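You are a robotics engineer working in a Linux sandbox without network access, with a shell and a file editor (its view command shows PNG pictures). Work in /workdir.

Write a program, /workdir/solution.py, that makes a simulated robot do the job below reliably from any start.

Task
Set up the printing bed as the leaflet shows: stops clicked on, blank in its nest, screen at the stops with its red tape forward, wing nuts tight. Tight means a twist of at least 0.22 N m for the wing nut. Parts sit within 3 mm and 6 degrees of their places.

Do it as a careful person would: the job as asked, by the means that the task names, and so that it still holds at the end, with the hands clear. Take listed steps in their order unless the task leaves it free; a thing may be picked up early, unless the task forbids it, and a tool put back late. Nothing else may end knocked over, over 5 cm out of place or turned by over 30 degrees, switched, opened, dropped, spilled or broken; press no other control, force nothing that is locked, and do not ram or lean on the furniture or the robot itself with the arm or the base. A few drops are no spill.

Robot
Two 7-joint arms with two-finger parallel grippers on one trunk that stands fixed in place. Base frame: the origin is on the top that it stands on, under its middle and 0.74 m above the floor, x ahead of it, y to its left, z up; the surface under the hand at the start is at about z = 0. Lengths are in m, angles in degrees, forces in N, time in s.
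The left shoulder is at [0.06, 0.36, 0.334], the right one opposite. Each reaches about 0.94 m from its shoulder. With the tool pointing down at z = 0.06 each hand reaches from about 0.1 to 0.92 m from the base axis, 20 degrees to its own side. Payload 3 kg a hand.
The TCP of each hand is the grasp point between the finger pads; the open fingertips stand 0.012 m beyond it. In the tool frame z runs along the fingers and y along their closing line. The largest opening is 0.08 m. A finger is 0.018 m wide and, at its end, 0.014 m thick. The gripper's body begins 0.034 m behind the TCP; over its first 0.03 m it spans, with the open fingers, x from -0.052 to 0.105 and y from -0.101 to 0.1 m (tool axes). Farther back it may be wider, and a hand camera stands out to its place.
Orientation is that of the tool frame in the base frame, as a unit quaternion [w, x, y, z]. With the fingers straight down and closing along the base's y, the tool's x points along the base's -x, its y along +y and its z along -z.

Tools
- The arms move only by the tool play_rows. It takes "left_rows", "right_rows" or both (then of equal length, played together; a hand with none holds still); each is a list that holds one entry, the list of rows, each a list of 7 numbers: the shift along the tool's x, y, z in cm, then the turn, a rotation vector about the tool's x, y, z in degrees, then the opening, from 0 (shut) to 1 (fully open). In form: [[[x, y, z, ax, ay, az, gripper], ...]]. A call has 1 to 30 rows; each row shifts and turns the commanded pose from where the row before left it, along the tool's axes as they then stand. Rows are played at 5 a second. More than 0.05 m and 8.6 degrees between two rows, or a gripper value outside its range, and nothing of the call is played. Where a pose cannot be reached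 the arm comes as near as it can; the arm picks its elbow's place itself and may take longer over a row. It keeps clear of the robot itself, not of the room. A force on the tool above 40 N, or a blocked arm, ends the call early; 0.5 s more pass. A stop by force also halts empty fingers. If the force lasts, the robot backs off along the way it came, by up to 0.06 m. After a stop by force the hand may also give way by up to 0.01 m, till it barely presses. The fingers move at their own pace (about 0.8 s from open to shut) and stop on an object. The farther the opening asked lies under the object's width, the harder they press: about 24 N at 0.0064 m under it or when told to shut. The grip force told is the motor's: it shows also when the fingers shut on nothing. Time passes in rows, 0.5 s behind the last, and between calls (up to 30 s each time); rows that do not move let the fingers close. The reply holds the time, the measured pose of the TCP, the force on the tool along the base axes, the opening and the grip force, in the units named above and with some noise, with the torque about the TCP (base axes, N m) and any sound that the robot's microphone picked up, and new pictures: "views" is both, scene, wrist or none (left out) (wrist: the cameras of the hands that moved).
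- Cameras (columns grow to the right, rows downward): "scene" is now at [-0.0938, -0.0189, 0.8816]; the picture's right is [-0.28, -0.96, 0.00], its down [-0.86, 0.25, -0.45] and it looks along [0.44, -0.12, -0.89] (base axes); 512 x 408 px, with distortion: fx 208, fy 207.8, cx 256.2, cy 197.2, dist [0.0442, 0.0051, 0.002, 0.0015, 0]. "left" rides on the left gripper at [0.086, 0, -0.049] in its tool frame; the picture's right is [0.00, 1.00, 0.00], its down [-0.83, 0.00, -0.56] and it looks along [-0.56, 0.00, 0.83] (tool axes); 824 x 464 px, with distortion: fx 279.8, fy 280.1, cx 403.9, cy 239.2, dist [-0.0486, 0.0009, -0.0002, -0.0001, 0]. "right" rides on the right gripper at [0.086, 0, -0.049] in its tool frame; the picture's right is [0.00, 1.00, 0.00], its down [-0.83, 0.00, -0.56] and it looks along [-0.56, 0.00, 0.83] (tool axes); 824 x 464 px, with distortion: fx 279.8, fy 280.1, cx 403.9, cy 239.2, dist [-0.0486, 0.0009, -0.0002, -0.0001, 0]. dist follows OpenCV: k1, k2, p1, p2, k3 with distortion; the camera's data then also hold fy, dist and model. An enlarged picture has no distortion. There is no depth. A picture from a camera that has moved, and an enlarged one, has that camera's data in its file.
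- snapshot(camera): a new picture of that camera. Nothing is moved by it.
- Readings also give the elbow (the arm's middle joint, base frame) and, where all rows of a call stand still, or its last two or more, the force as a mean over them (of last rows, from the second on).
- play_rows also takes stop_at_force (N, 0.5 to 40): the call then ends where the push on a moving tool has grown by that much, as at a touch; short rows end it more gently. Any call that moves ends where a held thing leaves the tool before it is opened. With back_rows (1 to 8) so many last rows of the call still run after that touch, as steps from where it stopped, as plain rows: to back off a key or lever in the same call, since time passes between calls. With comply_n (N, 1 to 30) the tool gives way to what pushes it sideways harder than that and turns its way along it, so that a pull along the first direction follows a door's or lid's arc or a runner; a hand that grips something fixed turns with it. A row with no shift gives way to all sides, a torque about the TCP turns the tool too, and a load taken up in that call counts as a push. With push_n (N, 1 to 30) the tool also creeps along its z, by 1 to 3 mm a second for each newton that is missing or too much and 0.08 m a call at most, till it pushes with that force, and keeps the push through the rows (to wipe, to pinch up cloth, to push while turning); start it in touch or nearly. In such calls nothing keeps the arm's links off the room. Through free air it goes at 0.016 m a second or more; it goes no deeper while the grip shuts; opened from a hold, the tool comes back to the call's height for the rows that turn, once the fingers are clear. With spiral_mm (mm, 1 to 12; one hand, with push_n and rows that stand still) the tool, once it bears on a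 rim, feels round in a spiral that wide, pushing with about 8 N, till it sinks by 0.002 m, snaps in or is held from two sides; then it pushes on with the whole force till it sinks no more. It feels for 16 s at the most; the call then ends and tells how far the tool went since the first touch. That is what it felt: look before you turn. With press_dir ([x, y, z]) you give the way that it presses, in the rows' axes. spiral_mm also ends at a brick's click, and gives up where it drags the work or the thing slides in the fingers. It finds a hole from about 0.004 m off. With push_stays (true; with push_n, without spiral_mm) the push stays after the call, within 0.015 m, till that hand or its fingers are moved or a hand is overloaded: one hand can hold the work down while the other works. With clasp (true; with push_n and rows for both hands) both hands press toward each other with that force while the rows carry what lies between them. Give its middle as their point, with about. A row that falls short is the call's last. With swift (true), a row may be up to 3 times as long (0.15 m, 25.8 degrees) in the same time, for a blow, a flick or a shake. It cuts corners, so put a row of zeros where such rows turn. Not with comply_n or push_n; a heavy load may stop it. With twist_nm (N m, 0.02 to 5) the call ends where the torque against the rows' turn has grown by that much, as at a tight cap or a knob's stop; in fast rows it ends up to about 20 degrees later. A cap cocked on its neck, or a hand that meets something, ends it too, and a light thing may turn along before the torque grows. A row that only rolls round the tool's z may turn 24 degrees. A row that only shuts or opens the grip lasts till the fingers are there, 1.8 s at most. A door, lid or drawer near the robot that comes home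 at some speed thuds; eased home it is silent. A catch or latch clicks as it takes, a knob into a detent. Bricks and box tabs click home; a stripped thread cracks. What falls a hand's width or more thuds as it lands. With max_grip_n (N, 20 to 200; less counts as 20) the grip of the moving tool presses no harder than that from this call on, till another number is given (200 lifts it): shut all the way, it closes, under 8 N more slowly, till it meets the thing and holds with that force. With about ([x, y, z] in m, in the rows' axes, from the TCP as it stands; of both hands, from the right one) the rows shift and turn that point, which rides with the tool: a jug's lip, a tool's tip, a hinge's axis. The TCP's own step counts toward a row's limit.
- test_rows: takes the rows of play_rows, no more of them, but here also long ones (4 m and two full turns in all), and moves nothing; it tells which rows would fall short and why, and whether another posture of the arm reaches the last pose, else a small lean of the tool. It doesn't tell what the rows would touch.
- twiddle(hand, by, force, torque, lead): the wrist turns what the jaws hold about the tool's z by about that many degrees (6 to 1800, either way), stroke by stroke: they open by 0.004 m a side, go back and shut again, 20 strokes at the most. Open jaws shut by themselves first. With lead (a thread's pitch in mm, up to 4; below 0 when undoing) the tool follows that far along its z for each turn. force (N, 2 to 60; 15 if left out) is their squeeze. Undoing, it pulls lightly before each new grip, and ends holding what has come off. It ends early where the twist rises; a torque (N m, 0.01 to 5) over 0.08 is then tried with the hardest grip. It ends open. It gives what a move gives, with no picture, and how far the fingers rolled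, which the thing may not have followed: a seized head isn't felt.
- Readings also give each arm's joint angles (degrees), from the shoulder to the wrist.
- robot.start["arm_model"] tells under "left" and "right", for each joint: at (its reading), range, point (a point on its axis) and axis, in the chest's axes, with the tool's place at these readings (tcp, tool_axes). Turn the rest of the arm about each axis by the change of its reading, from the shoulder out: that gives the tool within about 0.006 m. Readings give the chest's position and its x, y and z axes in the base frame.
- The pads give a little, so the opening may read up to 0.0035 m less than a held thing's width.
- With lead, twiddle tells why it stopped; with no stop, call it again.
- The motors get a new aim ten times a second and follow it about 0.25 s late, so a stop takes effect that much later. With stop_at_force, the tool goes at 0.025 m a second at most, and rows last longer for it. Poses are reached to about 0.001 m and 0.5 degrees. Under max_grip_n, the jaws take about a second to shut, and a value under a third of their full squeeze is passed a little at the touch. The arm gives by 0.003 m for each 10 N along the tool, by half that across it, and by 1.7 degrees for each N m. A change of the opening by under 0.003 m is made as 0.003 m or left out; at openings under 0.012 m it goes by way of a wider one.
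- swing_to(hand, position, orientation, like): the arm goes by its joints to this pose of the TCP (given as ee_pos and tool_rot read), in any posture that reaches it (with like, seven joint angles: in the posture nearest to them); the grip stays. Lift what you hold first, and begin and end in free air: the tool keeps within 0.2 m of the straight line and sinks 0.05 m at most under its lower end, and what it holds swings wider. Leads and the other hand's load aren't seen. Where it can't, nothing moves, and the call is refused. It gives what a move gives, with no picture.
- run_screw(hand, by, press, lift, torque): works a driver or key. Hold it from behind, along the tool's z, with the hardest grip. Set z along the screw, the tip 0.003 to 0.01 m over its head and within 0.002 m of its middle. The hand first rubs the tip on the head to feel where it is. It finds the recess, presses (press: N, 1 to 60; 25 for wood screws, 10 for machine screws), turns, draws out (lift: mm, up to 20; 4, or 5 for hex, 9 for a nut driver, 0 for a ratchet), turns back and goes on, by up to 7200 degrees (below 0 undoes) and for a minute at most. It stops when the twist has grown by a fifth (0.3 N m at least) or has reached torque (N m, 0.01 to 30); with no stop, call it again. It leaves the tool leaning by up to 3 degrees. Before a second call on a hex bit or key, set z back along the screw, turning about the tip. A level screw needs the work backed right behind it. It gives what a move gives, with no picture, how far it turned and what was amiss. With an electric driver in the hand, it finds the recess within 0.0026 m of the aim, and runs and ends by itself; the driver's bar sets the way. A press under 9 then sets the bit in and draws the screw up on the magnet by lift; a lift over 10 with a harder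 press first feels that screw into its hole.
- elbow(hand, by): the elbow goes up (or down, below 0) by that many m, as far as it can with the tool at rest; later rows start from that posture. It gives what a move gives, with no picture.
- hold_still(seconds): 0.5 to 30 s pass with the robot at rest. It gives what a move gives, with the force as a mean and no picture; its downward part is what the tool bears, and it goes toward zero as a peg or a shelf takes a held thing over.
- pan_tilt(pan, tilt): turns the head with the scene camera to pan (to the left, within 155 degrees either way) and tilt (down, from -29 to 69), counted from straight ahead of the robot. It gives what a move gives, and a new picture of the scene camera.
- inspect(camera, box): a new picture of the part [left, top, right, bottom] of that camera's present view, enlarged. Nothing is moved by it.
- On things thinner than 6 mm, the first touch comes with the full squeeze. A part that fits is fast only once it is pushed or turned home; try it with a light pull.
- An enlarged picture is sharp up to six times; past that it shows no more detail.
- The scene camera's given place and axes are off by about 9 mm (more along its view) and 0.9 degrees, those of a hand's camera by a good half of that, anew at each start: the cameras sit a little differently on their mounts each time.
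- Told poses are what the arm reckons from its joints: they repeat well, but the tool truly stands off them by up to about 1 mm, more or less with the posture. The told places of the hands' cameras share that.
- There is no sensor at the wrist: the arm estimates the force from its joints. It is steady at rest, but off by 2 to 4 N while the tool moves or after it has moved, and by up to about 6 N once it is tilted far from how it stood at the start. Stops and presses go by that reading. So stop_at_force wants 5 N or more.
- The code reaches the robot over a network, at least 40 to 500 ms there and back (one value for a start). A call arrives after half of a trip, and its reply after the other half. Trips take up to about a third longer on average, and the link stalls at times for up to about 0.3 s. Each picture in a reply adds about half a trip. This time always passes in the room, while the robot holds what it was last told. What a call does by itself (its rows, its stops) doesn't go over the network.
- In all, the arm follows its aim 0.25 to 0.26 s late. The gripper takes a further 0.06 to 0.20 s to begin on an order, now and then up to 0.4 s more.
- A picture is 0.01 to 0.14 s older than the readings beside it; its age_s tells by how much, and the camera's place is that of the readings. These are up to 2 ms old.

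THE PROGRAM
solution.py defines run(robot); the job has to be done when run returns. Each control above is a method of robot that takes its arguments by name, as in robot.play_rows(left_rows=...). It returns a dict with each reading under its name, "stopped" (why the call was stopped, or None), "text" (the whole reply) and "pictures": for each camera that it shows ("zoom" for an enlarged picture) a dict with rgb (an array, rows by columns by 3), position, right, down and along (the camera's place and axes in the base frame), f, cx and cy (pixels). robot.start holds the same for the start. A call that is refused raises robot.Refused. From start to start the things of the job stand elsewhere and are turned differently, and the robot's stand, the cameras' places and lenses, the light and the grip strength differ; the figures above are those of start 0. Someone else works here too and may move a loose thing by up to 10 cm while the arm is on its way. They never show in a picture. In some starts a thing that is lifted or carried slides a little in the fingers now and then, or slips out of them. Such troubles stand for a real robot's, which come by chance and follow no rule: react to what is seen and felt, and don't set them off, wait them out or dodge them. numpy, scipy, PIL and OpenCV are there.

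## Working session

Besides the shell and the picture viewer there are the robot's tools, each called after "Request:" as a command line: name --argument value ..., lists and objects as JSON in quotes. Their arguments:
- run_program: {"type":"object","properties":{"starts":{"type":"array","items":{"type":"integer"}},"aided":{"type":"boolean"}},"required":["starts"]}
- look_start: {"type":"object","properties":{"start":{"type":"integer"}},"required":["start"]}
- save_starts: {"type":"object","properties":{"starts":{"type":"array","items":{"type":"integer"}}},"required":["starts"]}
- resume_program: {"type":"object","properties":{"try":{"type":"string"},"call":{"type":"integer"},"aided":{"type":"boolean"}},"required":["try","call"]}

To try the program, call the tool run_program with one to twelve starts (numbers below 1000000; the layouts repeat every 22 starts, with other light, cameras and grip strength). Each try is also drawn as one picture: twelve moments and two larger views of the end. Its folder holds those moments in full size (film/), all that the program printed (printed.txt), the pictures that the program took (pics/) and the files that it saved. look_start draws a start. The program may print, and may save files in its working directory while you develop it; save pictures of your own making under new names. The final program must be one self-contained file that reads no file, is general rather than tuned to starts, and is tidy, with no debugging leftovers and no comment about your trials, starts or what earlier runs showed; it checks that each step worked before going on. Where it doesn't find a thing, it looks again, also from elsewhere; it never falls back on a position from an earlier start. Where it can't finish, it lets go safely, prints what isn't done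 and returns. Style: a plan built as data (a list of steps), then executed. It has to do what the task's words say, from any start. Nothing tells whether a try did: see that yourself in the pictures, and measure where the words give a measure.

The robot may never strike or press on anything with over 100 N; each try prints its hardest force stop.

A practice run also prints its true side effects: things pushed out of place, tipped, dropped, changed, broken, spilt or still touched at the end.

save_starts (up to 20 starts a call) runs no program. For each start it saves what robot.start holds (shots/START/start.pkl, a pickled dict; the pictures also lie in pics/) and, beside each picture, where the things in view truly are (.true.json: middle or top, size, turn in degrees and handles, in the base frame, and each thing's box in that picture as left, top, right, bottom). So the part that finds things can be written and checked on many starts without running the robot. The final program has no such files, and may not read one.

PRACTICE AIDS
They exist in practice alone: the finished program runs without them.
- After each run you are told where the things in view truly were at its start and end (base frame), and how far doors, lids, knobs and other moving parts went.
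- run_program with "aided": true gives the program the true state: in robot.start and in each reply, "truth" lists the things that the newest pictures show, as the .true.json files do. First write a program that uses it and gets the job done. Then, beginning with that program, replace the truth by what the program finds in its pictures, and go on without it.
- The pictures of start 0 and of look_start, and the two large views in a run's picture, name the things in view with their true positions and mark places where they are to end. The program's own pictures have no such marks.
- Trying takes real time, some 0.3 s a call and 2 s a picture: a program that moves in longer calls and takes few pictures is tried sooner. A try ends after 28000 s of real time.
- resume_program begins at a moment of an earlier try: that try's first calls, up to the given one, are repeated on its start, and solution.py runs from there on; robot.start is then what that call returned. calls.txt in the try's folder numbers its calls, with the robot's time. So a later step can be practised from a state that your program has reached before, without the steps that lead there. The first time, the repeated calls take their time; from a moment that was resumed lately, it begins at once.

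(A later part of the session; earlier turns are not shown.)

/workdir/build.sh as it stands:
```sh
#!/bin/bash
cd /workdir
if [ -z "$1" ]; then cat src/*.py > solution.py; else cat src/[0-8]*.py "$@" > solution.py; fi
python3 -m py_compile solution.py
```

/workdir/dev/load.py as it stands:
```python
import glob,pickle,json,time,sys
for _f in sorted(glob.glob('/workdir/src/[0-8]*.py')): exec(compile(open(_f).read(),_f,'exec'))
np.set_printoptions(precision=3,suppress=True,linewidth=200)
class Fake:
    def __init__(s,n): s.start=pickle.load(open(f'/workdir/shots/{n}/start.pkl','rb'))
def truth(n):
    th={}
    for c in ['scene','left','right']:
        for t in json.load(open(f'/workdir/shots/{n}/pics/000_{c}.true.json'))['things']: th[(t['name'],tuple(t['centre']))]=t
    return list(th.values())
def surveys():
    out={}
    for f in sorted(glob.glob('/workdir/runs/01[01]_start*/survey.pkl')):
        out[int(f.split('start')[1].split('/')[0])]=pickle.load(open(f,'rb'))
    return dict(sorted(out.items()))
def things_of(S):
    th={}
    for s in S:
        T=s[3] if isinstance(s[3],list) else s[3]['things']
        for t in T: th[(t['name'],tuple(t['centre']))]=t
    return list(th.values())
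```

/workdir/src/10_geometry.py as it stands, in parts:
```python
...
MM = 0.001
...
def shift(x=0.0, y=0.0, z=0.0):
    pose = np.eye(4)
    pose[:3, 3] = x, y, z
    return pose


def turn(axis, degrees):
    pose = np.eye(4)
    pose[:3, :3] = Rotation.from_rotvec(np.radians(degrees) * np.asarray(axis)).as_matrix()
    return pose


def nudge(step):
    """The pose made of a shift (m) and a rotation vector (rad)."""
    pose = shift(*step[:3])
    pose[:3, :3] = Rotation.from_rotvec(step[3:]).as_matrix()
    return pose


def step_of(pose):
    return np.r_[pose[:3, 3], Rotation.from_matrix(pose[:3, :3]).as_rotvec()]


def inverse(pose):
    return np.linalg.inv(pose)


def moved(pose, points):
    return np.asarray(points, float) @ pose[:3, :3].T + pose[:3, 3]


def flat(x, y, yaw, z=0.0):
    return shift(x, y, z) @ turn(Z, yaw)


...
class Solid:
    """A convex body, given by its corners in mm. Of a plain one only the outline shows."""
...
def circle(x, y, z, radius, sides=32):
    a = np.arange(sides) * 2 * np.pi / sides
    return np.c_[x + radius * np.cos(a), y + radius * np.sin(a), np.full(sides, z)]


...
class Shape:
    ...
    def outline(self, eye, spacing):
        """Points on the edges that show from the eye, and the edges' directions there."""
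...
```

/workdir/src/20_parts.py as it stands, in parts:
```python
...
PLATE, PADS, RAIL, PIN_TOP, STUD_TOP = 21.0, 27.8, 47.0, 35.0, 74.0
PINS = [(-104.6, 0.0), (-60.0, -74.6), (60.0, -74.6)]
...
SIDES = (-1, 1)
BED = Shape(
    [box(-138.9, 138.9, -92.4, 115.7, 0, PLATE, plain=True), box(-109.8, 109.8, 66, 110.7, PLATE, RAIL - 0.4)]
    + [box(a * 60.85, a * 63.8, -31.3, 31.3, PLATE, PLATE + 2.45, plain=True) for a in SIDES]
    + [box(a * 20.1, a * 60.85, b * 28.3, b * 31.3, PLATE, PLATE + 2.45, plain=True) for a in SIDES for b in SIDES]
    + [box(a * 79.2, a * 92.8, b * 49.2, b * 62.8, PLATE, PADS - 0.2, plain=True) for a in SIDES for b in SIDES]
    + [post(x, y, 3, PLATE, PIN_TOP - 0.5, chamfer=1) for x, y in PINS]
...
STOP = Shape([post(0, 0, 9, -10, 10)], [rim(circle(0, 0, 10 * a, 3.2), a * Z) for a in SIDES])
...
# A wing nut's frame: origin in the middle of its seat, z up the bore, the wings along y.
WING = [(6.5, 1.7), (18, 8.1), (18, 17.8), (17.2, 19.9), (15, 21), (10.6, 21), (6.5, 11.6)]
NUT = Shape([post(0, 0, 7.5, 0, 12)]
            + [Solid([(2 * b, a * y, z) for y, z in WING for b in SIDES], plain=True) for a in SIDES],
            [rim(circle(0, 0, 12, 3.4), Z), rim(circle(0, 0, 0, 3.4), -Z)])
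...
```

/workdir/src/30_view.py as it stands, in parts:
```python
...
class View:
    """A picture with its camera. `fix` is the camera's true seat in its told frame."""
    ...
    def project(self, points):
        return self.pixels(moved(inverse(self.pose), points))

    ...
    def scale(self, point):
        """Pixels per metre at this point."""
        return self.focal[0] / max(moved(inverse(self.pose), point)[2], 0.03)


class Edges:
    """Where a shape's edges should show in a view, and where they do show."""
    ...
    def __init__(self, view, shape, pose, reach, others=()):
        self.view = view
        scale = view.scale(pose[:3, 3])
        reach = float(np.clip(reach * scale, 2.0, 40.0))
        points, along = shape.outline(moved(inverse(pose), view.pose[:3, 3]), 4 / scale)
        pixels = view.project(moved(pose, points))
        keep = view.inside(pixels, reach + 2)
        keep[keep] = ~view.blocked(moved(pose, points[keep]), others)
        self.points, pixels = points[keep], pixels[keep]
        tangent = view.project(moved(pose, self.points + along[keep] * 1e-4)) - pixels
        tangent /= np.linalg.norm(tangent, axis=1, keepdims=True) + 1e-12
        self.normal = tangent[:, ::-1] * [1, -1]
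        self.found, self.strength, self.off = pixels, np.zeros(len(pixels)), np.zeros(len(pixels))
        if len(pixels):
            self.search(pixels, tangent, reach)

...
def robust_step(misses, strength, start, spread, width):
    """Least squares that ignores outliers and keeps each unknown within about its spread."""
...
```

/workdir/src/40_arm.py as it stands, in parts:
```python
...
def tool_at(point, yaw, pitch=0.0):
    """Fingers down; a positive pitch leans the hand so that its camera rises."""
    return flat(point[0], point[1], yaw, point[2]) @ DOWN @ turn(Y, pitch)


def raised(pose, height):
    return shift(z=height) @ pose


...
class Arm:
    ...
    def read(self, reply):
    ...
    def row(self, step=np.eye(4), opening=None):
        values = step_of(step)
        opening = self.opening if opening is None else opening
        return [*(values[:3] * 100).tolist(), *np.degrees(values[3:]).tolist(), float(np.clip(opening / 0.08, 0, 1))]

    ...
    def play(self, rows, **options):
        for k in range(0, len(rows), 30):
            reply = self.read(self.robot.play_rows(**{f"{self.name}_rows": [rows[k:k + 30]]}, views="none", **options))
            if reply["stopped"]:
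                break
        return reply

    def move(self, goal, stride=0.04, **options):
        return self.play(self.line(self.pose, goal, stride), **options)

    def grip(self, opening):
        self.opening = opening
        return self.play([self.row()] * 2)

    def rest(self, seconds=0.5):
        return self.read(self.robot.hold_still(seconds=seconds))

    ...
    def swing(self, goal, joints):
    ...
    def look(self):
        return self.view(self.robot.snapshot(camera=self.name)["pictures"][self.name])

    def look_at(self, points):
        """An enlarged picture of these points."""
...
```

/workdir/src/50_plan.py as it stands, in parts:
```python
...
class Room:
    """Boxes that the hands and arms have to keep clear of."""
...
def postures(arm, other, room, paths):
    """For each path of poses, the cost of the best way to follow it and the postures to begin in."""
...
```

View /workdir/start0/pics/000_scene.png

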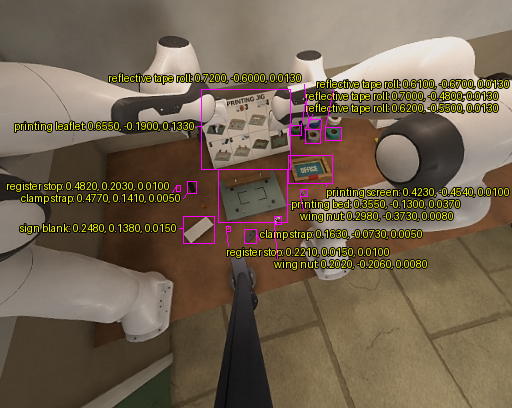

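```bash
cd /workdir; ls runs/006_start0 runs/006_start0/pics; cat runs/006_start0/calls.txt | cut -c1-200 | head -60; cat mont.py; cat runs/006_start0/pics/$(ls runs/006_start0/pics | grep json | grep zoom | head -1)
```

```text
runs/006_start0:
calls.txt
film
film.png
pics
printed.txt
solution.py

runs/006_start0/pics:
000_left.json
000_left.png
000_right.json
000_right.png
000_scene.json
000_scene.png
004_right.json
004_right.png
005_zoom.json
005_zoom.png
011_right.json
011_right.png
012_zoom.json
012_zoom.png
018_right.json
018_right.png
019_zoom.json
019_zoom.png
024_left.json
024_left.png
025_zoom.json
025_zoom.png
030_left.json
030_left.png
031_zoom.json
031_zoom.png
036_left.json
036_left.png
037_zoom.json
037_zoom.png
044_right.json
044_right.png
045_zoom.json
045_zoom.png
050_right.json
050_right.png
051_zoom.json
051_zoom.png
1 2.2 s swing_to
2 3.3 s swing_to
3 4.8 s swing_to
4 5.0 s snapshot
5 5.2 s inspect
6 6.8 s swing_to
7 11.3 s swing_to
8 14.2 s swing_to
9 14.4 s snapshot
10 14.7 s inspect
11 17.7 s swing_to
12 19.6 s swing_to
13 21.4 s swing_to
14 21.6 s snapshot
15 21.9 s inspect
16 24.4 s swing_to
17 26.4 s swing_to
18 27.8 s swing_to
19 27.9 s snapshot
20 28.2 s inspect
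21 29.6 s swing_to
22 31.5 s swing_to
23 32.8 s swing_to
24 32.9 s snapshot
25 33.2 s inspect
26 34.5 s swing_to
27 37.5 s swing_to
28 39.0 s swing_to
29 39.2 s snapshot
30 39.5 s inspect
31 41.3 s swing_to
32 44.1 s swing_to
33 49.1 s swing_to
34 51.3 s swing_to
35 51.4 s snapshot
36 51.7 s inspect
37 52.9 s swing_to
38 56.4 s swing_to
39 57.8 s swing_to
40 58.0 s snapshot
41 58.2 s inspect
42 59.7 s swing_to
import sys
from PIL import Image
def mont(files,out,cols=2,rot=0,scale=1):
    ims=[Image.open(f).convert('RGB').rotate(rot,expand=True) for f in files]
    ims=[i.resize((int(i.width*scale),int(i.height*scale)),Image.LANCZOS) for i in ims]
    w=max(i.width for i in ims);h=max(i.height for i in ims)
    rows=(len(ims)+cols-1)//cols
    W=Image.new('RGB',(w*cols,h*rows))
    for k,i in enumerate(ims): W.paste(i,((k%cols)*w,(k//cols)*h))
    W.save(out)
if __name__=='__main__':
    import argparse
    a=argparse.ArgumentParser();a.add_argument('f',nargs='+');a.add_argument('-o',default='/tmp/m.png');a.add_argument('-c',type=int,default=2);a.add_argument('-r',type=int,default=0);a.add_argument('-s',type=float,default=1)
    a=a.parse_args();mont(a.f,a.o,a.c,a.r,a.s)
{"position": [0.2985, -0.3729, 0.1384], "right": [-0.2918, 0.9565, -0.0009], "down": [0.9385, 0.2865, 0.1928], "along": [0.1846, 0.0555, -0.9812], "f": 1465.5, "cx": 411.3, "cy": 529.0, "age_s": 0.038}
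```

```bash
cd /workdir; cat > src/35_fit.py <<'EOF'


ON_BENCH = np.array([0.02, 0.02, 0, 0, 0, 0.5])


class Fit:
    """A shape's pose, drawn to the edges in some views. It may move about `frame` by `spread`."""

    def __init__(self, views, shape, pose, spread=ON_BENCH, reaches=(5, 3, 1.5, 0.8), frame=None, others=()):
        frame = shift(*pose[:3, 3]) if frame is None else frame
        within, values = inverse(frame) @ pose, np.zeros(6)
        self.pose, self.quality, self.count = pose, 0.0, 0
        for reach in reaches:
            edges = [Edges(view, shape, self.pose, reach * MM, others) for view in views]
            strength = np.concatenate([e.strength for e in edges])
            if len(strength) < 8:
                return

            def misses(step):
                return np.concatenate([e.misses(frame @ nudge(step) @ within) / e.grain for e in edges])

            values = robust_step(misses, strength, values, spread, max(0.8, 0.6 * reach))
            self.pose = frame @ nudge(values) @ within
        self.count = len(strength)
        self.quality = float(np.mean(strength * np.exp(-0.5 * (misses(values) / 0.8) ** 2)))
EOF
python3 - <<'EOF'
import re
s=open('/workdir/src/30_view.py').read()
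s=s.replace("""        reach = float(np.clip(reach * scale, 2.0, 40.0))
""","""        self.grain = max(1.0, scale * 0.2 * MM)
        reach = float(np.clip(reach * scale, 2.0, 40.0))
""")
open('/workdir/src/30_view.py','w').write(s)
EOF
cat >> dev/load.py <<'EOF'
from PIL import Image
def loadpic(f):
    d=json.load(open(f+'.json')); d['rgb']=np.array(Image.open(f+'.png').convert('RGB')); return d
def overlay(v,items,gain=1.3,crop=None,scale=1,dots=4):
    im=np.clip(v.rgb*gain,0,255).astype(np.uint8)[...,::-1].copy()
    if scale!=1: im=cv2.resize(im,None,fx=scale,fy=scale,interpolation=cv2.INTER_CUBIC)
    cols=[(0,255,255),(0,255,0),(255,0,255),(255,255,0),(0,0,255)]
    allu=[]
    for k,(shape,pose) in enumerate(items):
        pts,_=shape.outline(moved(inverse(pose),v.pose[:3,3]),dots/v.scale(pose[:3,3])/scale)
        u=(v.project(moved(pose,pts))+0.5)*scale-0.5; u=u[(np.abs(u)<4000).all(1)]; allu.append(u)
        for q in u: cv2.circle(im,tuple((q*16).astype(int).tolist()),9,cols[k%5],-1,cv2.LINE_AA,4)
    if crop:
        c=np.vstack(allu).mean(0).astype(int); im=cv2.copyMakeBorder(im,crop,crop,crop,crop,cv2.BORDER_CONSTANT)
        c=np.clip(c,0,np.array(im.shape[1::-1])-2*crop); im=im[c[1]:c[1]+2*crop,c[0]:c[0]+2*crop]
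    return im
def sheet(ims,cols,out='/tmp/m.png'):
    h=max(i.shape[0] for i in ims);w=max(i.shape[1] for i in ims)
    W=np.zeros((h*((len(ims)+cols-1)//cols),w*cols,3),np.uint8)
    for k,i in enumerate(ims): W[k//cols*h:k//cols*h+i.shape[0],k%cols*w:k%cols*w+i.shape[1]]=i
    cv2.imwrite(out,W)
EOF
cat > dev/t_fit.py <<'EOF'
exec(open('/workdir/dev/load.py').read())
d='/workdir/runs/006_start0/pics/'
ims=[]
def lying(x,y,yaw): return flat(x,y,yaw,7.5*MM)@turn(Y,90)@shift(z=-10.5*MM)
for f in ['005_zoom','012_zoom','019_zoom']:
    v=View(loadpic(d+f)); best=None
    for xy in [(0.298,-0.373),(0.202,-0.206)]:
      for yaw in range(0,360,15):
        r=Fit([v],NUT,lying(*xy,yaw))
        if best is None or r.quality*min(r.count,100)>best.quality*min(best.count,100): best=r
    print(f,best.quality,best.count,best.pose[:3,3],np.degrees(np.arctan2(best.pose[1,2],best.pose[0,2])))
    ims.append(overlay(v,[(NUT,best.pose)],crop=250))
sheet(ims,3)
EOF
python3 dev/t_fit.py
```

```text
005_zoom 0.46898835708269304 393 [ 0.295 -0.362  0.007] -72.36464622186168
012_zoom 0.4575008899571301 478 [ 0.294 -0.363  0.007] -72.1042237401785
019_zoom 0.4231922922146963 398 [ 0.295 -0.363  0.007] -73.1507486494724
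```

View /tmp/m.png

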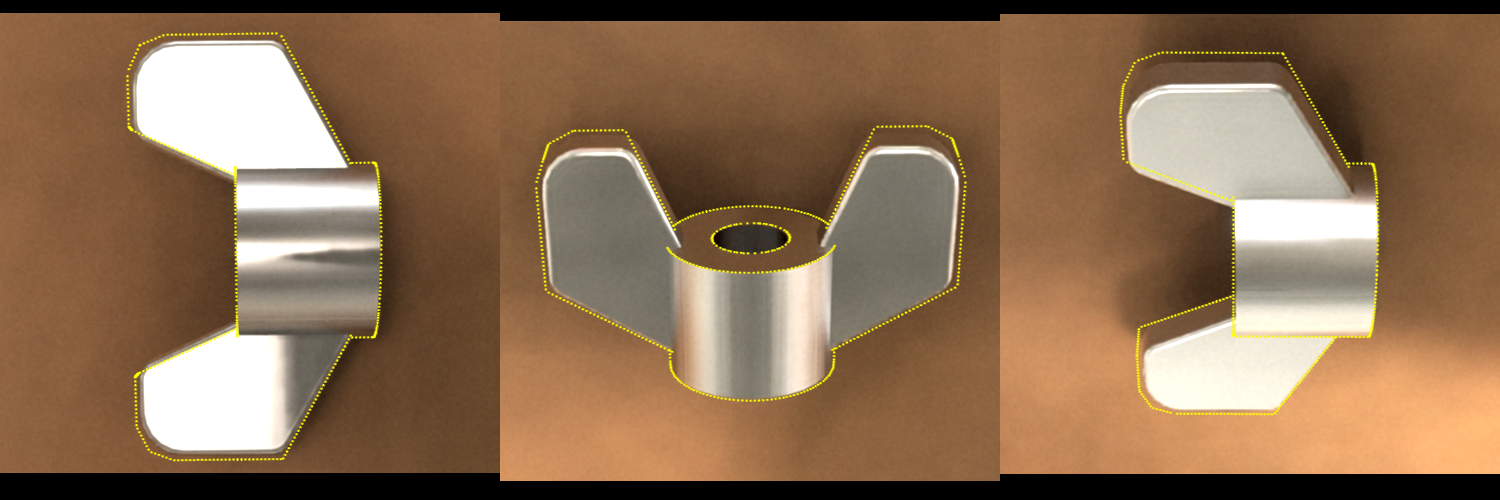

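```bash
cd /workdir; python3 - <<'EOF'
s=open('/workdir/src/20_parts.py').read()
s=s.replace("""WING = [(6.5, 1.7), (18, 8.1), (18, 17.8), (17.2, 19.9), (15, 21), (10.6, 21), (6.5, 11.6)]""",
"""WING = [(6.5, 2.1), (17.6, 8.4), (17.6, 17.8), (16.8, 19.7), (14.8, 20.6), (10.9, 20.6), (6.8, 11.6)]""")
s=s.replace("""[Solid([(2 * b, a * y, z) for y, z in WING for b in SIDES], plain=True) for a in SIDES]""",
"""[Solid([(1.9 * b, a * y, z) for y, z in WING for b in SIDES]) for a in SIDES]""")
open('/workdir/src/20_parts.py','w').write(s)
EOF
python3 dev/t_fit.py
cat >> src/35_fit.py <<'EOF'


def calibrate(views, bed):
    """The bed's pose and the camera's true seat that together explain views from several sides."""
    spread = np.r_[0.02, 0.02, 0.0005, 0.002, 0.002, 0.2, [0.005] * 3, [0.012] * 3]
    values = np.zeros(12)
    for reach in (8, 6, 4, 2.5, 1.5, 1, 1):
        edges = [Edges(view, BED, bed @ nudge(values[:6]), reach * MM) for view in views]

        def misses(step):
            return np.concatenate([e.misses(bed @ nudge(step[:6]), nudge(step[6:])) for e in edges])

        strength = np.concatenate([e.strength for e in edges])
        values = robust_step(misses, strength, values, spread, max(0.7, 0.6 * reach))
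        for view in views:
            view.fix = nudge(values[6:])
    quality = float(np.mean(strength * np.exp(-0.5 * (misses(values) / 0.8) ** 2)))
    return bed @ nudge(values[:6]), nudge(values[6:]), quality
EOF
cat > dev/debug.py <<'EOF'


# ---- dev only
import os as _os, pickle as _pickle
np.set_printoptions(precision=2, suppress=True, linewidth=200)
_count = [0]
_names = {id(v): k for k, v in list(globals().items()) if isinstance(v, Shape)}
def _overlay(v, items, gain=1.2):
    im = np.clip(v.rgb * gain, 0, 255).astype(np.uint8)[..., ::-1].copy()
    for k, (shape, pose) in enumerate(items):
        pts, _ = shape.outline(moved(inverse(pose), v.pose[:3, 3]), 5 / v.scale(pose[:3, 3]))
        u = v.project(moved(pose, pts)); u = u[(np.abs(u) < 4000).all(1)]
        for q in u: cv2.circle(im, tuple((q * 16).astype(int).tolist()), 9, [(0, 255, 255), (0, 255, 0), (255, 0, 255)][k % 3], -1, cv2.LINE_AA, 4)
    return im
def show(v, items, name):
    _count[0] += 1
    cv2.imwrite(f"o{_count[0]:03}_{name}.jpg", _overlay(v, items), [cv2.IMWRITE_JPEG_QUALITY, 88])
def ps(pose):
    s = step_of(pose); return f"{s[:3]*1000} {np.degrees(s[3:])}"
def true_things(reply):
    t = reply["truth"]; return t if isinstance(t, list) else t["things"]
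EOF
cat > dev/x3.py <<'EOF'


def lying(x,y,yaw): return flat(x,y,yaw,7.5*MM)@turn(Y,90)@shift(z=-10.5*MM)
class Dev:
    def __init__(s, robot):
        s.robot=robot; s.L,s.R=Arm(robot,'left'),Arm(robot,'right')
        s.T=true_things(robot.start)
        s.park={s.L:tool_at((0.38,0.36,0.62),0),s.R:tool_at((0.38,-0.36,0.62),0)}
        s.room=Room([])
    def other(s,a): return s.R if a is s.L else s.L
    def go(s,a,path,room=None):
        c,j=postures(a,s.other(a),room or s.room,np.array([path])); k=c[0].argmin()
        ok=a.swing(path[0],j[0,k]); print('go',a.name,round(c[0,k],2),ok,np.degrees(a.joints).round()); return ok
    def calib(s,a,bed):
        views=[]
        c=moved(bed,[0,0.012,0.03])
        for yaw,pitch in ((0,15),(80,5),(-80,5),(160*(1 if a is s.R else -1),15)):
            t=tool_at((0,0,0),yaw,pitch); cam=t@a.mount
            p=shift(*(c-cam[:3,2]*0.23-cam[:3,3]))@t
            if s.go(a,[p]):
                a.rest(); v=a.look(); a.mount=inverse(a.pose)@v.told; views.append(v)
        bed,a.fix,q=calibrate(views,bed)
        print('calib',a.name,q,ps(bed),ps(a.fix))
        for v in views: show(v,[(BED,bed)],'cal')
        return bed
def say(tag,r,a): print(tag,r['stopped'],ps(a.pose),'F',a.force,'T',a.torque,'w',round(a.width*1000,2),[l for l in r['text'].split('\n') if not l.startswith(('left_','right_','chest','head','time'))])
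def run(robot):
    d=Dev(robot); L,R=d.L,d.R
    t=[t for t in d.T if t['name']=='printing bed'][0]; bed=flat(*t['centre'][:2],t['yaw'])@shift(y=-0.012)
    d.go(R,[d.park[R]])
    bed=d.calib(L,bed)
    a=L
    stops=[t for t in d.T if t['name']=='register stop']
    for t,pin in list(zip(stops,PINS))[:2]:
        part=shift(*t['centre'][:2],0.010)
        g=tool_at(moved(part,[0,0,0.008]),-30)
        a.opening=0.04
        d.go(a,[raised(g,0.15),g]); a.move(raised(g,0.04))
        v=a.look_at(moved(part,STOP.corners*1.5)); f=Fit([v],STOP,part); part=shift(*f.pose[:3,3]); show(v,[(STOP,part)],'stop'); print('stop',f.quality,f.count,ps(part),t['centre'])
        g=tool_at(moved(part,[0,0,0.008]),-30)
        say('down',a.move(g,stop_at_force=12),a); say('grip',a.grip(0),a)
        held=inverse(a.pose)@part
        a.move(raised(a.pose,0.15))
        target=bed@shift(*np.array([*pin,PLATE+10])*MM)
        goal=tool_at(moved(target,[0,0,0.008]),-30)
        d.go(a,[raised(goal,0.13),goal]); a.move(raised(goal,0.022))
        for k in range(2):
            v0=a.look(); v=a.look_at(np.vstack([moved(a.pose@held,STOP.corners*1.3),moved(target,STOP.corners)]))
            f=Fit([v],STOP,v.tool@held,np.array([.003,.0003,.003,.01,.1,0]),(2,1.2,.6,.4),frame=v.tool); held=inverse(v.tool)@f.pose
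            b=Fit([v0,v],BED,bed,np.array([.005,.005,.0005,0,0,.05]),(3,1.5,.8,.6),others=[(STOP,f.pose)]); 
            print('held',f.quality,f.count,ps(held),'bed',b.quality,b.count,ps(inverse(bed)@b.pose))
            show(v,[(STOP,f.pose),(BED,b.pose)],'held'); show(v0,[(STOP,f.pose),(BED,b.pose)],'held')
            target=b.pose@shift(*np.array([*pin,PLATE+10])*MM)
            err=target[:3,3]+[0,0,0.018]-f.pose[:3,3]; print('err',err*1000)
            a.move(shift(*err)@a.pose)
        z0=(a.pose@held)[2,3]
        for k in range(10):
            r=a.move(raised(a.pose,-0.002),stop_at_force=30); say(f'in {((a.pose@held)[2,3]-target[2,3])*1000:.1f}',r,a)
            if r['stopped']: break
        r=a.play([a.row()]*10,push_n=28); say(f'push {((a.pose@held)[2,3]-target[2,3])*1000:.1f}',r,a)
        a.grip(0.035); a.move(raised(a.pose,0.04))
        v=a.look_at(moved(target,STOP.corners*1.5)); f=Fit([v],STOP,target,np.array([0.0003,0.0003,.01,0,0,0]),(4,2,1,.5)); print('placed',f.quality,ps(inverse(target)@f.pose)); show(v,[(STOP,f.pose)],'placed')
        a.move(raised(a.pose,0.1))
EOF
./build.sh dev/debug.py dev/x3.py
```

```text
005_zoom 0.5319913787073842 415 [ 0.296 -0.362  0.007] -73.47139617859168
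012_zoom 0.5329224251419594 593 [ 0.294 -0.363  0.007] -72.9656249667134
019_zoom 0.480435661057782 510 [ 0.295 -0.362  0.007] -73.02842424192252
```

Request:
run_program --starts '[0]' --aided true

```text
start 0: the program ran to its end; ended at 87 s after 71 calls; force stops 1, the hardest at 40 N; side effects: none; picture: runs/012_start0/film.png
truly, at the start (base frame, m): printing bed middle [0.355, -0.13, 0.037], turned -90.0 degrees; sign blank middle [0.248, 0.138, 0.015], turned -63.0 degrees; printing screen middle [0.423, -0.454, 0.01], turned -95.0 degrees; clamp strap middle [0.163, -0.073, 0.005], turned -144.0 degrees; clamp strap middle [0.477, 0.141, 0.005], turned -77.0 degrees; register stop middle [0.221, 0.015, 0.01], turned -12.0 degrees; register stop middle [0.355, 0.099, 0.01], turned 99.0 degrees; register stop middle [0.482, 0.203, 0.01], turned -82.0 degrees; wing nut middle [0.202, -0.206, 0.008], turned -52.0 degrees; wing nut middle [0.298, -0.373, 0.008], turned 17.0 degrees; printing leaflet middle [0.655, -0.19, 0.133], turned -88.0 degrees; reflective tape roll middle [0.62, -0.55, 0.013], turned 180.0 degrees; reflective tape roll middle [0.7, -0.48, 0.013], turned 180.0 degrees; reflective tape roll middle [0.61, -0.67, 0.013], turned 180.0 degrees; reflective tape roll middle [0.72, -0.6, 0.013], turned 180.0 degrees
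truly, at the end (base frame, m): printing bed middle [0.355, -0.13, 0.037], turned -90.0 degrees; sign blank middle [0.248, 0.138, 0.015], turned -63.0 degrees; printing screen middle [0.423, -0.454, 0.01], turned -95.0 degrees; clamp strap middle [0.163, -0.073, 0.005], turned -144.0 degrees; clamp strap middle [0.477, 0.141, 0.005], turned -77.0 degrees; register stop middle [0.343, -0.026, 0.031], turned -10.0 degrees; register stop middle [0.482, 0.203, 0.01], turned -82.0 degrees; wing nut middle [0.202, -0.206, 0.008], turned -52.0 degrees; wing nut middle [0.298, -0.373, 0.008], turned 17.0 degrees; printing leaflet middle [0.655, -0.19, 0.133], turned -88.0 degrees
23105508125346053 50 [-0.52 -0.2   7.43] [ 46.01 173.81   0.21] bed 0.6375594304032095 910 [ 0.32 -0.93  0.32] [ 0.    0.   -0.05]
err [-0.14  0.22  0.52]
in 16.2 None [267.7 -69.7  54.6] [ 46.56 173.64   0.  ] F [ 0.4 -1.3 -0.1] T [0.09 0.1  0.04] w 0.0 ["left joints allow a turn about the tool's z of: [290.0, -120.0]", 'stops so far: 1, the hardest at 40 N']
in 14.3 None [267.6 -69.8  52.7] [ 46.58 173.75   0.  ] F [-0.7 -1.6  2.2] T [ 0.12 -0.03  0.08] w 0.0 ["left joints allow a turn about the tool's z of: [290.0, -120.0]", 'stops so far: 1, the hardest at 40 N']
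in 12.1 None [267.3 -69.6  50.5] [ 46.58 173.75   0.  ] F [-0.3 -0.7  0.7] T [ 0.11 -0.05  0.17] w 0.0 ["left joints allow a turn about the tool's z of: [290.0, -120.0]", 'stops so far: 1, the hardest at 40 N']
in 10.2 None [267.5 -69.6  48.6] [ 46.58 173.75   0.  ] F [ 1.1 -0.2  0.5] T [0.   0.19 0.07] w 0.0 ["left joints allow a turn about the tool's z of: [290.0, -120.0]", 'stops so far: 1, the hardest at 40 N']
in 8.6 None [267.5 -69.7  47. ] [ 46.58 173.75   0.  ] F [ 1.2 -1.7  1.5] T [0.14 0.15 0.12] w 0.0 ["left joints allow a turn about the tool's z of: [290.0, -120.0]", 'stops so far: 1, the hardest at 40 N']
in 8.6 None [267.5 -69.8  47. ] [ 46.56 173.64   0.  ] F [0.3 0.2 5.6] T [0.11 0.14 0.12] w 0.0 ["left joints allow a turn about the tool's z of: [290.0, -130.0]", 'stops so far: 1, the hardest at 40 N']
in 8.6 None [267.5 -69.8  47. ] [ 46.56 173.64   0.  ] F [-0.7  2.2 11. ] T [0.14 0.15 0.12] w 0.0 ["left joints allow a turn about the tool's z of: [290.0, -130.0]", 'stops so far: 1, the hardest at 40 N']
in 8.6 None [267.6 -69.9  47. ] [ 46.56 173.64   0.  ] F [-1.5  4.1 16.2] T [0.16 0.16 0.12] w 0.0 ["left joints allow a turn about the tool's z of: [290.0, -130.0]", 'stops so far: 1, the hardest at 40 N']
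in 8.6 None [267.6 -70.   47. ] [ 46.56 173.64   0.  ] F [-2.5  5.9 21.4] T [0.19 0.17 0.13] w 0.0 ["left joints allow a turn about the tool's z of: [290.0, -130.0]", 'stops so far: 1, the hardest at 40 N']
in 8.6 None [267.7 -70.1  47. ] [ 46.56 173.64   0.  ] F [-3.4  7.7 26.7] T [0.22 0.18 0.12] w 0.0 ["left joints allow a turn about the tool's z of: [290.0, -130.0]", 'stops so far: 1, the hardest at 40 N']
push 8.6 None [267.7 -70.1  47. ] [ 46.53 173.53  -0.36] F [-2.19  5.59 27.76] T [0.18 0.16 0.12] w 0.0 ["left joints allow a turn about the tool's z of: [290.0, -130.0]", 'stops so far: 1, the hardest at 40 N']
placed 0.015739983371251022 [0.  0.  1.5] [-0. -0. -0.]
```

```bash
cd /workdir; cut -c1-260 runs/012_start0/printed.txt | head -48; ls runs/012_start0; python3 mont.py runs/012_start0/o00[15678]*.jpg runs/012_start0/o01[01]*.jpg runs/012_start0/o012*.jpg -c 2 -s 0.9
```

```text
go right 0.01 True [-13. -36.   8. 109.   5. 106.  -6.]
go left 0.02 True [ 53.  19.   3. 116.  14.  54.  48.]
go left 1.08 True [   6.   32.   56.  118.  -35.   44. -197.]
go left 0.01 True [ 59.  14.  -0. 125.  -2.  46. -20.]
go left 0.04 True [ 63.  16.  -2. 123. -22.  41. -82.]
calib left 0.7386671041670382 [ 342.49 -129.3    -0.33] [ -0.     0.   -90.58] [-1.48  1.03  1.71] [-0.19 -0.47  0.1 ]
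go left 0.54 True [ 63. -11.   2. 159.   1.  31.  34.]
stop 0.8681266384455499 334 [219.81  16.38  10.  ] [0. 0. 0.] [0.221, 0.015, 0.01]
down None [220.   17.   18.1] [ -46.04 -173.89    0.54] F [-0.7 -1.1  2.1] T [ 0.07 -0.1   0.24] w 40.0 ["left joints allow a turn about the tool's z of: [300.0, -130.0]"]
grip None [220.   17.1  18.2] [ -46.04 -173.89    0.54] F [-0.68 -1.11  2.15] T [ 0.08 -0.09  0.24] w 16.6 ["left joints allow a turn about the tool's z of: [300.0, -130.0]"]
go left 0.05 True [ 57.   4.  -3. 142.   0.  34.  24.]
held 0.8831852297352452 171 [-0.62 -0.23  8.33] [ 46.02 173.82  -0.29] bed 0.6207711587368793 1121 [-0.66 -1.21  0.31] [-0.   -0.    0.22]
err [-1.4   0.16 -3.5 ]
held 0.9695615409657697 177 [-0.64 -0.2   8.34] [ 46.02 173.84  -0.2 ] bed 0.6397056899380169 1065 [-0.56 -1.19  0.51] [-0.   -0.    0.23]
err [-0.52 -0.19  0.14]
in 15.9 None [341.4 -24.9  55.4] [ -46.39 -173.68   -0.  ] F [-0.3 -2.   2.6] T [0.19 0.04 0.11] w 17.1 ["left joints allow a turn about the tool's z of: [280.0, -140.0]"]
in 13.6 None [341.5 -24.6  53.1] [ -46.39 -173.68   -0.  ] F [ 0.4 -2.1  1.4] T [0.23 0.12 0.12] w 17.1 ["left joints allow a turn about the tool's z of: [280.0, -140.0]"]
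in 11.5 None [341.4 -25.   51. ] [ -46.39 -173.68   -0.  ] F [ 0.6 -1.7 -1.1] T [0.19 0.13 0.06] w 17.1 ["left joints allow a turn about the tool's z of: [280.0, -140.0]"]
in 9.3 None [341.4 -24.7  48.8] [ -46.39 -173.68   -0.  ] F [-1.4 -0.7 -1.2] T [ 0.05 -0.03  0.15] w 17.1 ["left joints allow a turn about the tool's z of: [280.0, -140.0]"]
in 7.7 None [341.5 -24.8  47.2] [ -46.39 -173.68   -0.  ] F [-1.6 -1.   1.2] T [ 0.13 -0.07  0.14] w 17.1 ["left joints allow a turn about the tool's z of: [280.0, -140.0]"]
in 5.5 None [341.5 -24.9  45. ] [ -46.39 -173.68   -0.  ] F [-1.  -2.1  0.6] T [ 0.18 -0.04  0.13] w 17.1 ["left joints allow a turn about the tool's z of: [280.0, -140.0]"]
in 3.7 None [341.5 -24.7  43.2] [ -46.39 -173.68   -0.  ] F [-0.8 -1.7  1. ] T [0.15 0.01 0.1 ] w 17.1 ["left joints allow a turn about the tool's z of: [280.0, -140.0]"]
in 2.0 None [341.4 -24.8  41.5] [ -46.39 -173.68   -0.  ] F [-0.1 -1.1  1.3] T [0.22 0.1  0.14] w 17.1 ["left joints allow a turn about the tool's z of: [280.0, -140.0]"]
in 0.9 None [341.8 -24.8  40.4] [ -46.39 -173.68   -0.  ] F [-1.6  0.1  3.3] T [-0.03 -0.09  0.01] w 17.1 ["left joints allow a turn about the tool's z of: [280.0, -140.0]"]
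in 0.8 None [341.7 -24.9  40.3] [ -46.25 -173.84   -0.  ] F [-0.6  0.7  7. ] T [-0.02 -0.11  0.01] w 17.1 ["left joints allow a turn about the tool's z of: [280.0, -140.0]"]
push -3.8 stopped in row 5 (left hand): the force on the tool passed its limit at 40 N (the readings are from after the stop); the commanded pose is now the measured one [342.5 -25.3  35.7] [ 46.97 173.65   0.  ] F [-2.53  2.92 19.31] T [0.27 0.05 0.04] w 16.3
placed 0.9282742404105608 [ 0.12  0.18 -0.17] [0. 0. 0.]
go left 0.37 True [ 39.  -9.   2. 157.   1.  31.  11.]
stop 0.00023896921168506488 328 [355.03  97.8   10.  ] [0. 0. 0.] [0.355, 0.099, 0.01]
down None [355.   98.   17.7] [ -46.04 -173.89   -0.18] F [-2.6 -0.2  2. ] T [ 0.01 -0.14  0.05] w 40.4 ["left joints allow a turn about the tool's z of: [270.0, -160.0]", 'stops so far: 1, the hardest at 40 N']
grip None [354.9  98.1  17.7] [ -46.04 -173.89   -0.18] F [-2.55 -0.22  2.09] T [ 0.01 -0.15  0.05] w 0.0 ["left joints allow a turn about the tool's z of: [270.0, -160.0]", 'stops so far: 1, the hardest at 40 N']
go left 0.06 True [ 60.   4.   4. 142.  -0.  35.  34.]
held 0.08827009347195953 47 [-0.59 -0.2   7.36] [ 46.01 173.78   0.22] bed 0.6332603956309802 1034 [ 0.35 -0.84  0.21] [ 0.    0.   -0.06]
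err [-1.53 -1.52 -4.16]
held 0.023105508125346053 50 [-0.52 -0.2   7.43] [ 46.01 173.81   0.21] bed 0.6375594304032095 910 [ 0.32 -0.93  0.32] [ 0.    0.   -0.05]
err [-0.14  0.22  0.52]
in 16.2 None [267.7 -69.7  54.6] [ 46.56 173.64   0.  ] F [ 0.4 -1.3 -0.1] T [0.09 0.1  0.04] w 0.0 ["left joints allow a turn about the tool's z of: [290.0, -120.0]", 'stops so far: 1, the hardest at 40 N']
in 14.3 None [267.6 -69.8  52.7] [ 46.58 173.75   0.  ] F [-0.7 -1.6  2.2] T [ 0.12 -0.03  0.08] w 0.0 ["left joints allow a turn about the tool's z of: [290.0, -120.0]", 'stops so far: 1, the hardest at 40 N']
in 12.1 None [267.3 -69.6  50.5] [ 46.58 173.75   0.  ] F [-0.3 -0.7  0.7] T [ 0.11 -0.05  0.17] w 0.0 ["left joints allow a turn about the tool's z of: [290.0, -120.0]", 'stops so far: 1, the hardest at 40 N']
in 10.2 None [267.5 -69.6  48.6] [ 46.58 173.75   0.  ] F [ 1.1 -0.2  0.5] T [0.   0.19 0.07] w 0.0 ["left joints allow a turn about the tool's z of: [290.0, -120.0]", 'stops so far: 1, the hardest at 40 N']
in 8.6 None [267.5 -69.7  47. ] [ 46.58 173.75   0.  ] F [ 1.2 -1.7  1.5] T [0.14 0.15 0.12] w 0.0 ["left joints allow a turn about the tool's z of: [290.0, -120.0]", 'stops so far: 1, the hardest at 40 N']
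in 8.6 None [267.5 -69.8  47. ] [ 46.56 173.64   0.  ] F [0.3 0.2 5.6] T [0.11 0.14 0.12] w 0.0 ["left joints allow a turn about the tool's z of: [290.0, -130.0]", 'stops so far: 1, the hardest at 40 N']
in 8.6 None [267.5 -69.8  47. ] [ 46.56 173.64   0.  ] F [-0.7  2.2 11. ] T [0.14 0.15 0.12] w 0.0 ["left joints allow a turn about the tool's z of: [290.0, -130.0]", 'stops so far: 1, the hardest at 40 N']
in 8.6 None [267.6 -69.9  47. ] [ 46.56 173.64   0.  ] F [-1.5  4.1 16.2] T [0.16 0.16 0.12] w 0.0 ["left joints allow a turn about the tool's z of: [290.0, -130.0]", 'stops so far: 1, the hardest at 40 N']
in 8.6 None [267.6 -70.   47. ] [ 46.56 173.64   0.  ] F [-2.5  5.9 21.4] T [0.19 0.17 0.13] w 0.0 ["left joints allow a turn about the tool's z of: [290.0, -130.0]", 'stops so far: 1, the hardest at 40 N']
in 8.6 None [267.7 -70.1  47. ] [ 46.56 173.64   0.  ] F [-3.4  7.7 26.7] T [0.22 0.18 0.12] w 0.0 ["left joints allow a turn about the tool's z of: [290.0, -130.0]", 'stops so far: 1, the hardest at 40 N']
push 8.6 None [267.7 -70.1  47. ] [ 46.53 173.53  -0.36] F [-2.19  5.59 27.76] T [0.18 0.16 0.12] w 0.0 ["left joints allow a turn about the tool's z of: [290.0, -130.0]", 'stops so far: 1, the hardest at 40 N']
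placed 0.015739983371251022 [0.  0.  1.5] [-0. -0. -0.]
calls.txt
film
film.png
o001_cal.jpg
o002_cal.jpg
o003_cal.jpg
o004_cal.jpg
o005_stop.jpg
o006_held.jpg
o007_held.jpg
o008_held.jpg
o009_held.jpg
o010_placed.jpg
o011_stop.jpg
o012_held.jpg
o013_held.jpg
o014_held.jpg
o015_held.jpg
o016_placed.jpg
pics
printed.txt
solution.py
```

View /tmp/m.png

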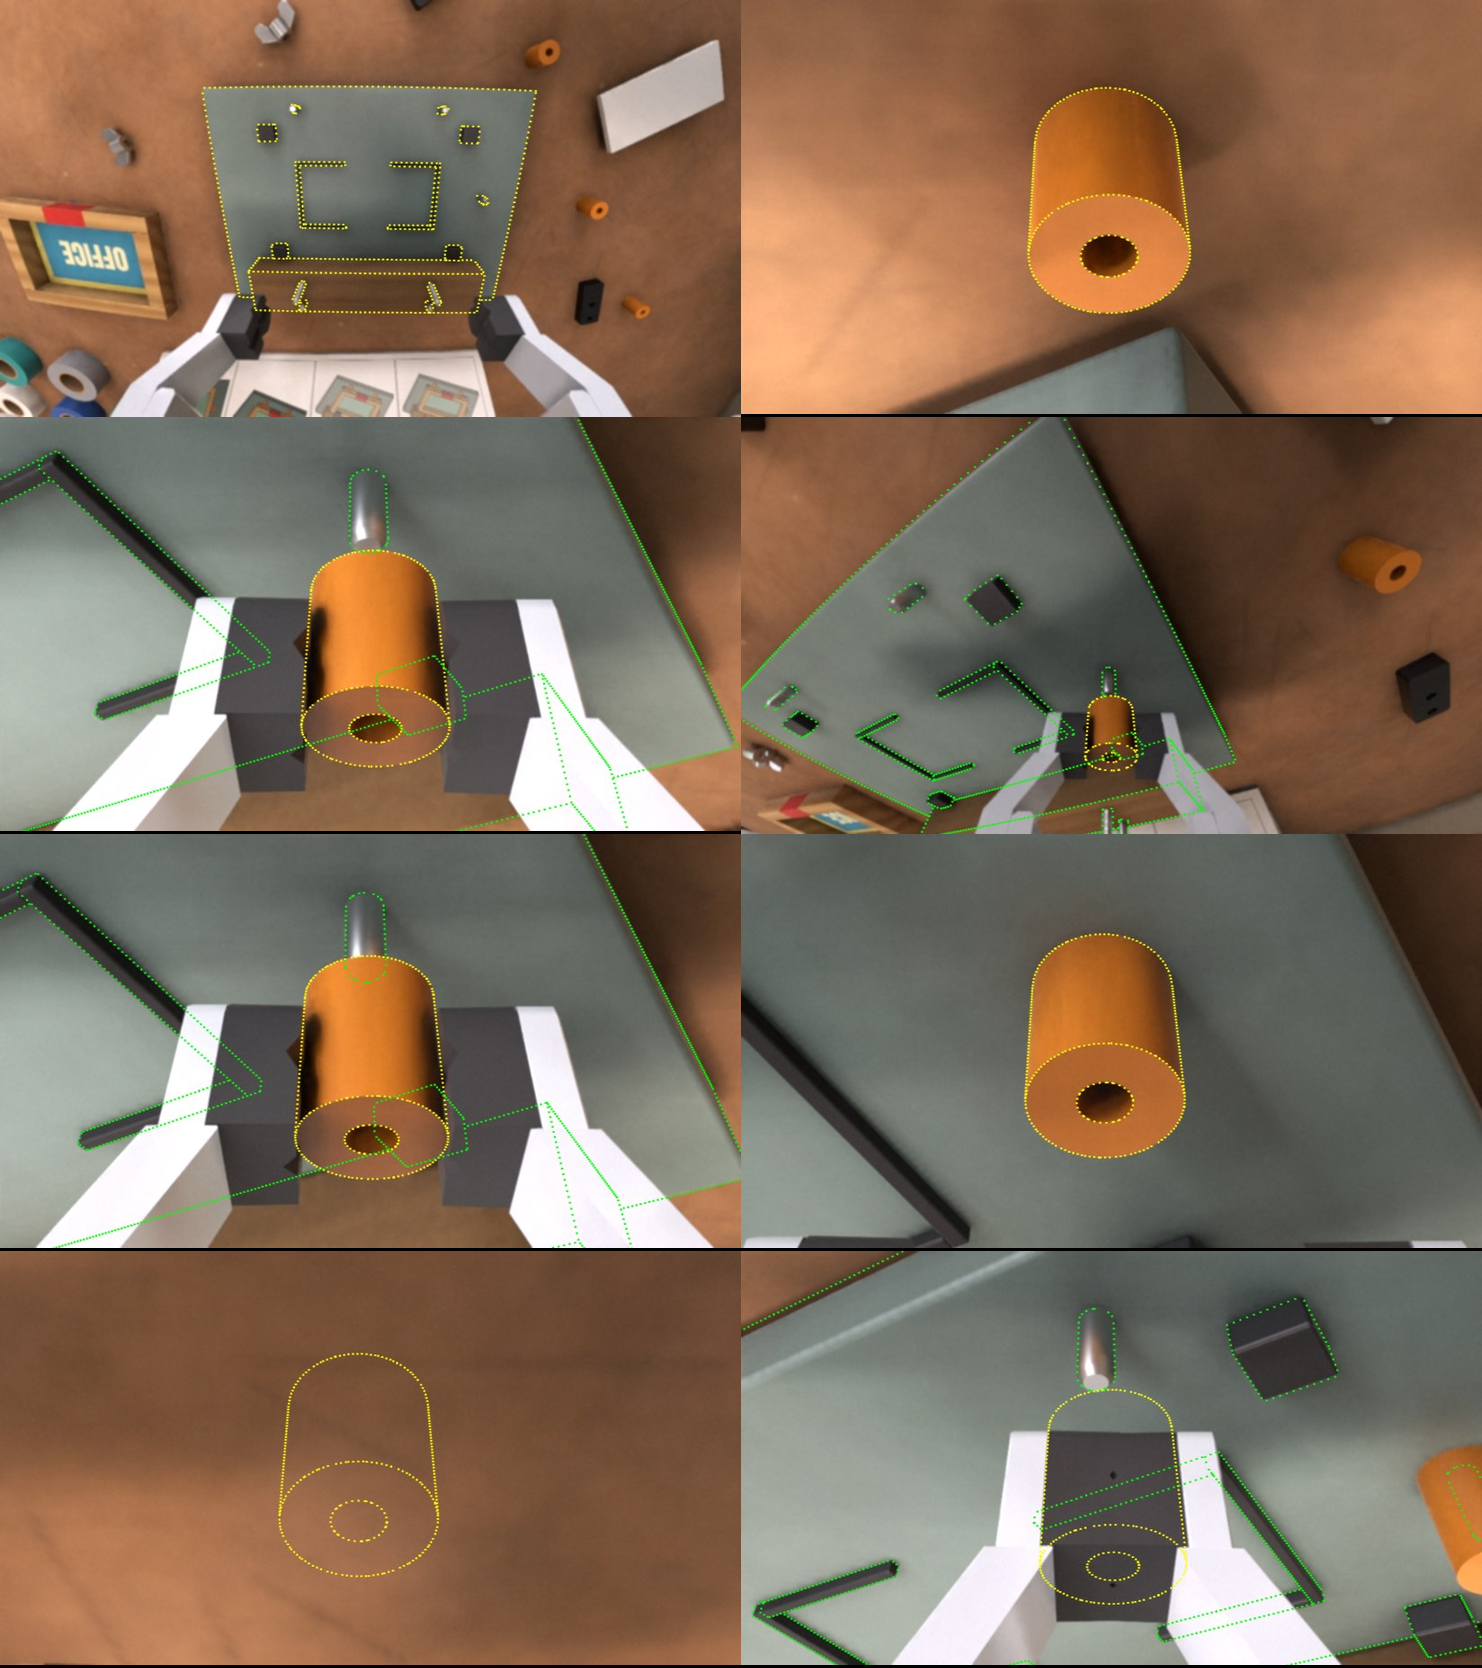

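```bash
cd /workdir; grep -a "^push" runs/012_start0/printed.txt | head -1; cat runs/012_start0/calls.txt | tr '\n' ';' | cut -c1-1800
```

```text
push -3.8 stopped in row 5 (left hand): the force on the tool passed its limit at 40 N (the readings are from after the stop); the commanded pose is now the measured one [342.5 -25.3  35.7] [ 46.97 173.65   0.  ] F [-2.53  2.92 19.31] T [0.27 0.05 0.04] w 16.3 ["left joints allow a turn about the tool's z of: [280.0, -140.0]", 'heard: snap', 'stops so far: 1, the hardest at 40 N', 'stopped in row 5 (left hand): the force on the tool passed its limit at 40 N (the readings are from after the stop); the commanded pose is now the measured one']
1 2.2 s swing_to;2 3.8 s swing_to;3 5.0 s hold_still;4 5.2 s snapshot;5 11.9 s swing_to;6 13.1 s hold_still;7 13.3 s snapshot;8 18.5 s swing_to;9 19.7 s hold_still;10 19.8 s snapshot;11 22.3 s swing_to;12 23.4 s hold_still;13 23.6 s snapshot;14 28.0 s swing_to;15 29.3 s play_rows;16 29.5 s inspect;17 31.9 s play_rows;18 33.4 s play_rows;19 34.9 s play_rows;20 36.4 s swing_to;21 37.7 s play_rows;22 37.9 s snapshot;23 38.1 s inspect;24 39.5 s play_rows;25 39.7 s snapshot;26 40.0 s inspect;27 41.4 s play_rows;28 42.2 s play_rows;29 43.1 s play_rows;30 44.0 s play_rows;31 45.0 s play_rows;32 45.9 s play_rows;33 46.7 s play_rows;34 47.6 s play_rows;35 48.5 s play_rows;36 49.4 s play_rows;37 50.2 s play_rows;38 51.7 s play_rows;39 53.2 s play_rows;40 54.1 s play_rows;41 54.2 s inspect;42 55.7 s play_rows;43 57.1 s swing_to;44 58.4 s play_rows;45 58.5 s inspect;46 61.0 s play_rows;47 62.5 s play_rows;48 63.9 s play_rows;49 65.5 s swing_to;50 66.7 s play_rows;51 66.9 s snapshot;52 67.2 s inspect;53 68.5 s play_rows;54 68.7 s snapshot;55 69.0 s inspect;56 70.3 s play_rows;57 71.2 s play_rows;58 72.1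 s play_rows;59 72.9 s play_rows;60 73.8 s play_rows;61 74.7 s play_rows;62 75.5 s play_rows;63 76.4 s play_rows;64 77.3 s play_rows;65 78.2 s play_rows;66 79.0 s play_rows;67 81.7 s play_rows;68 83.8 s play_rows;69 84.8 s play_rows;70 85.0 s inspect;71 86.5 s play_rows;
```

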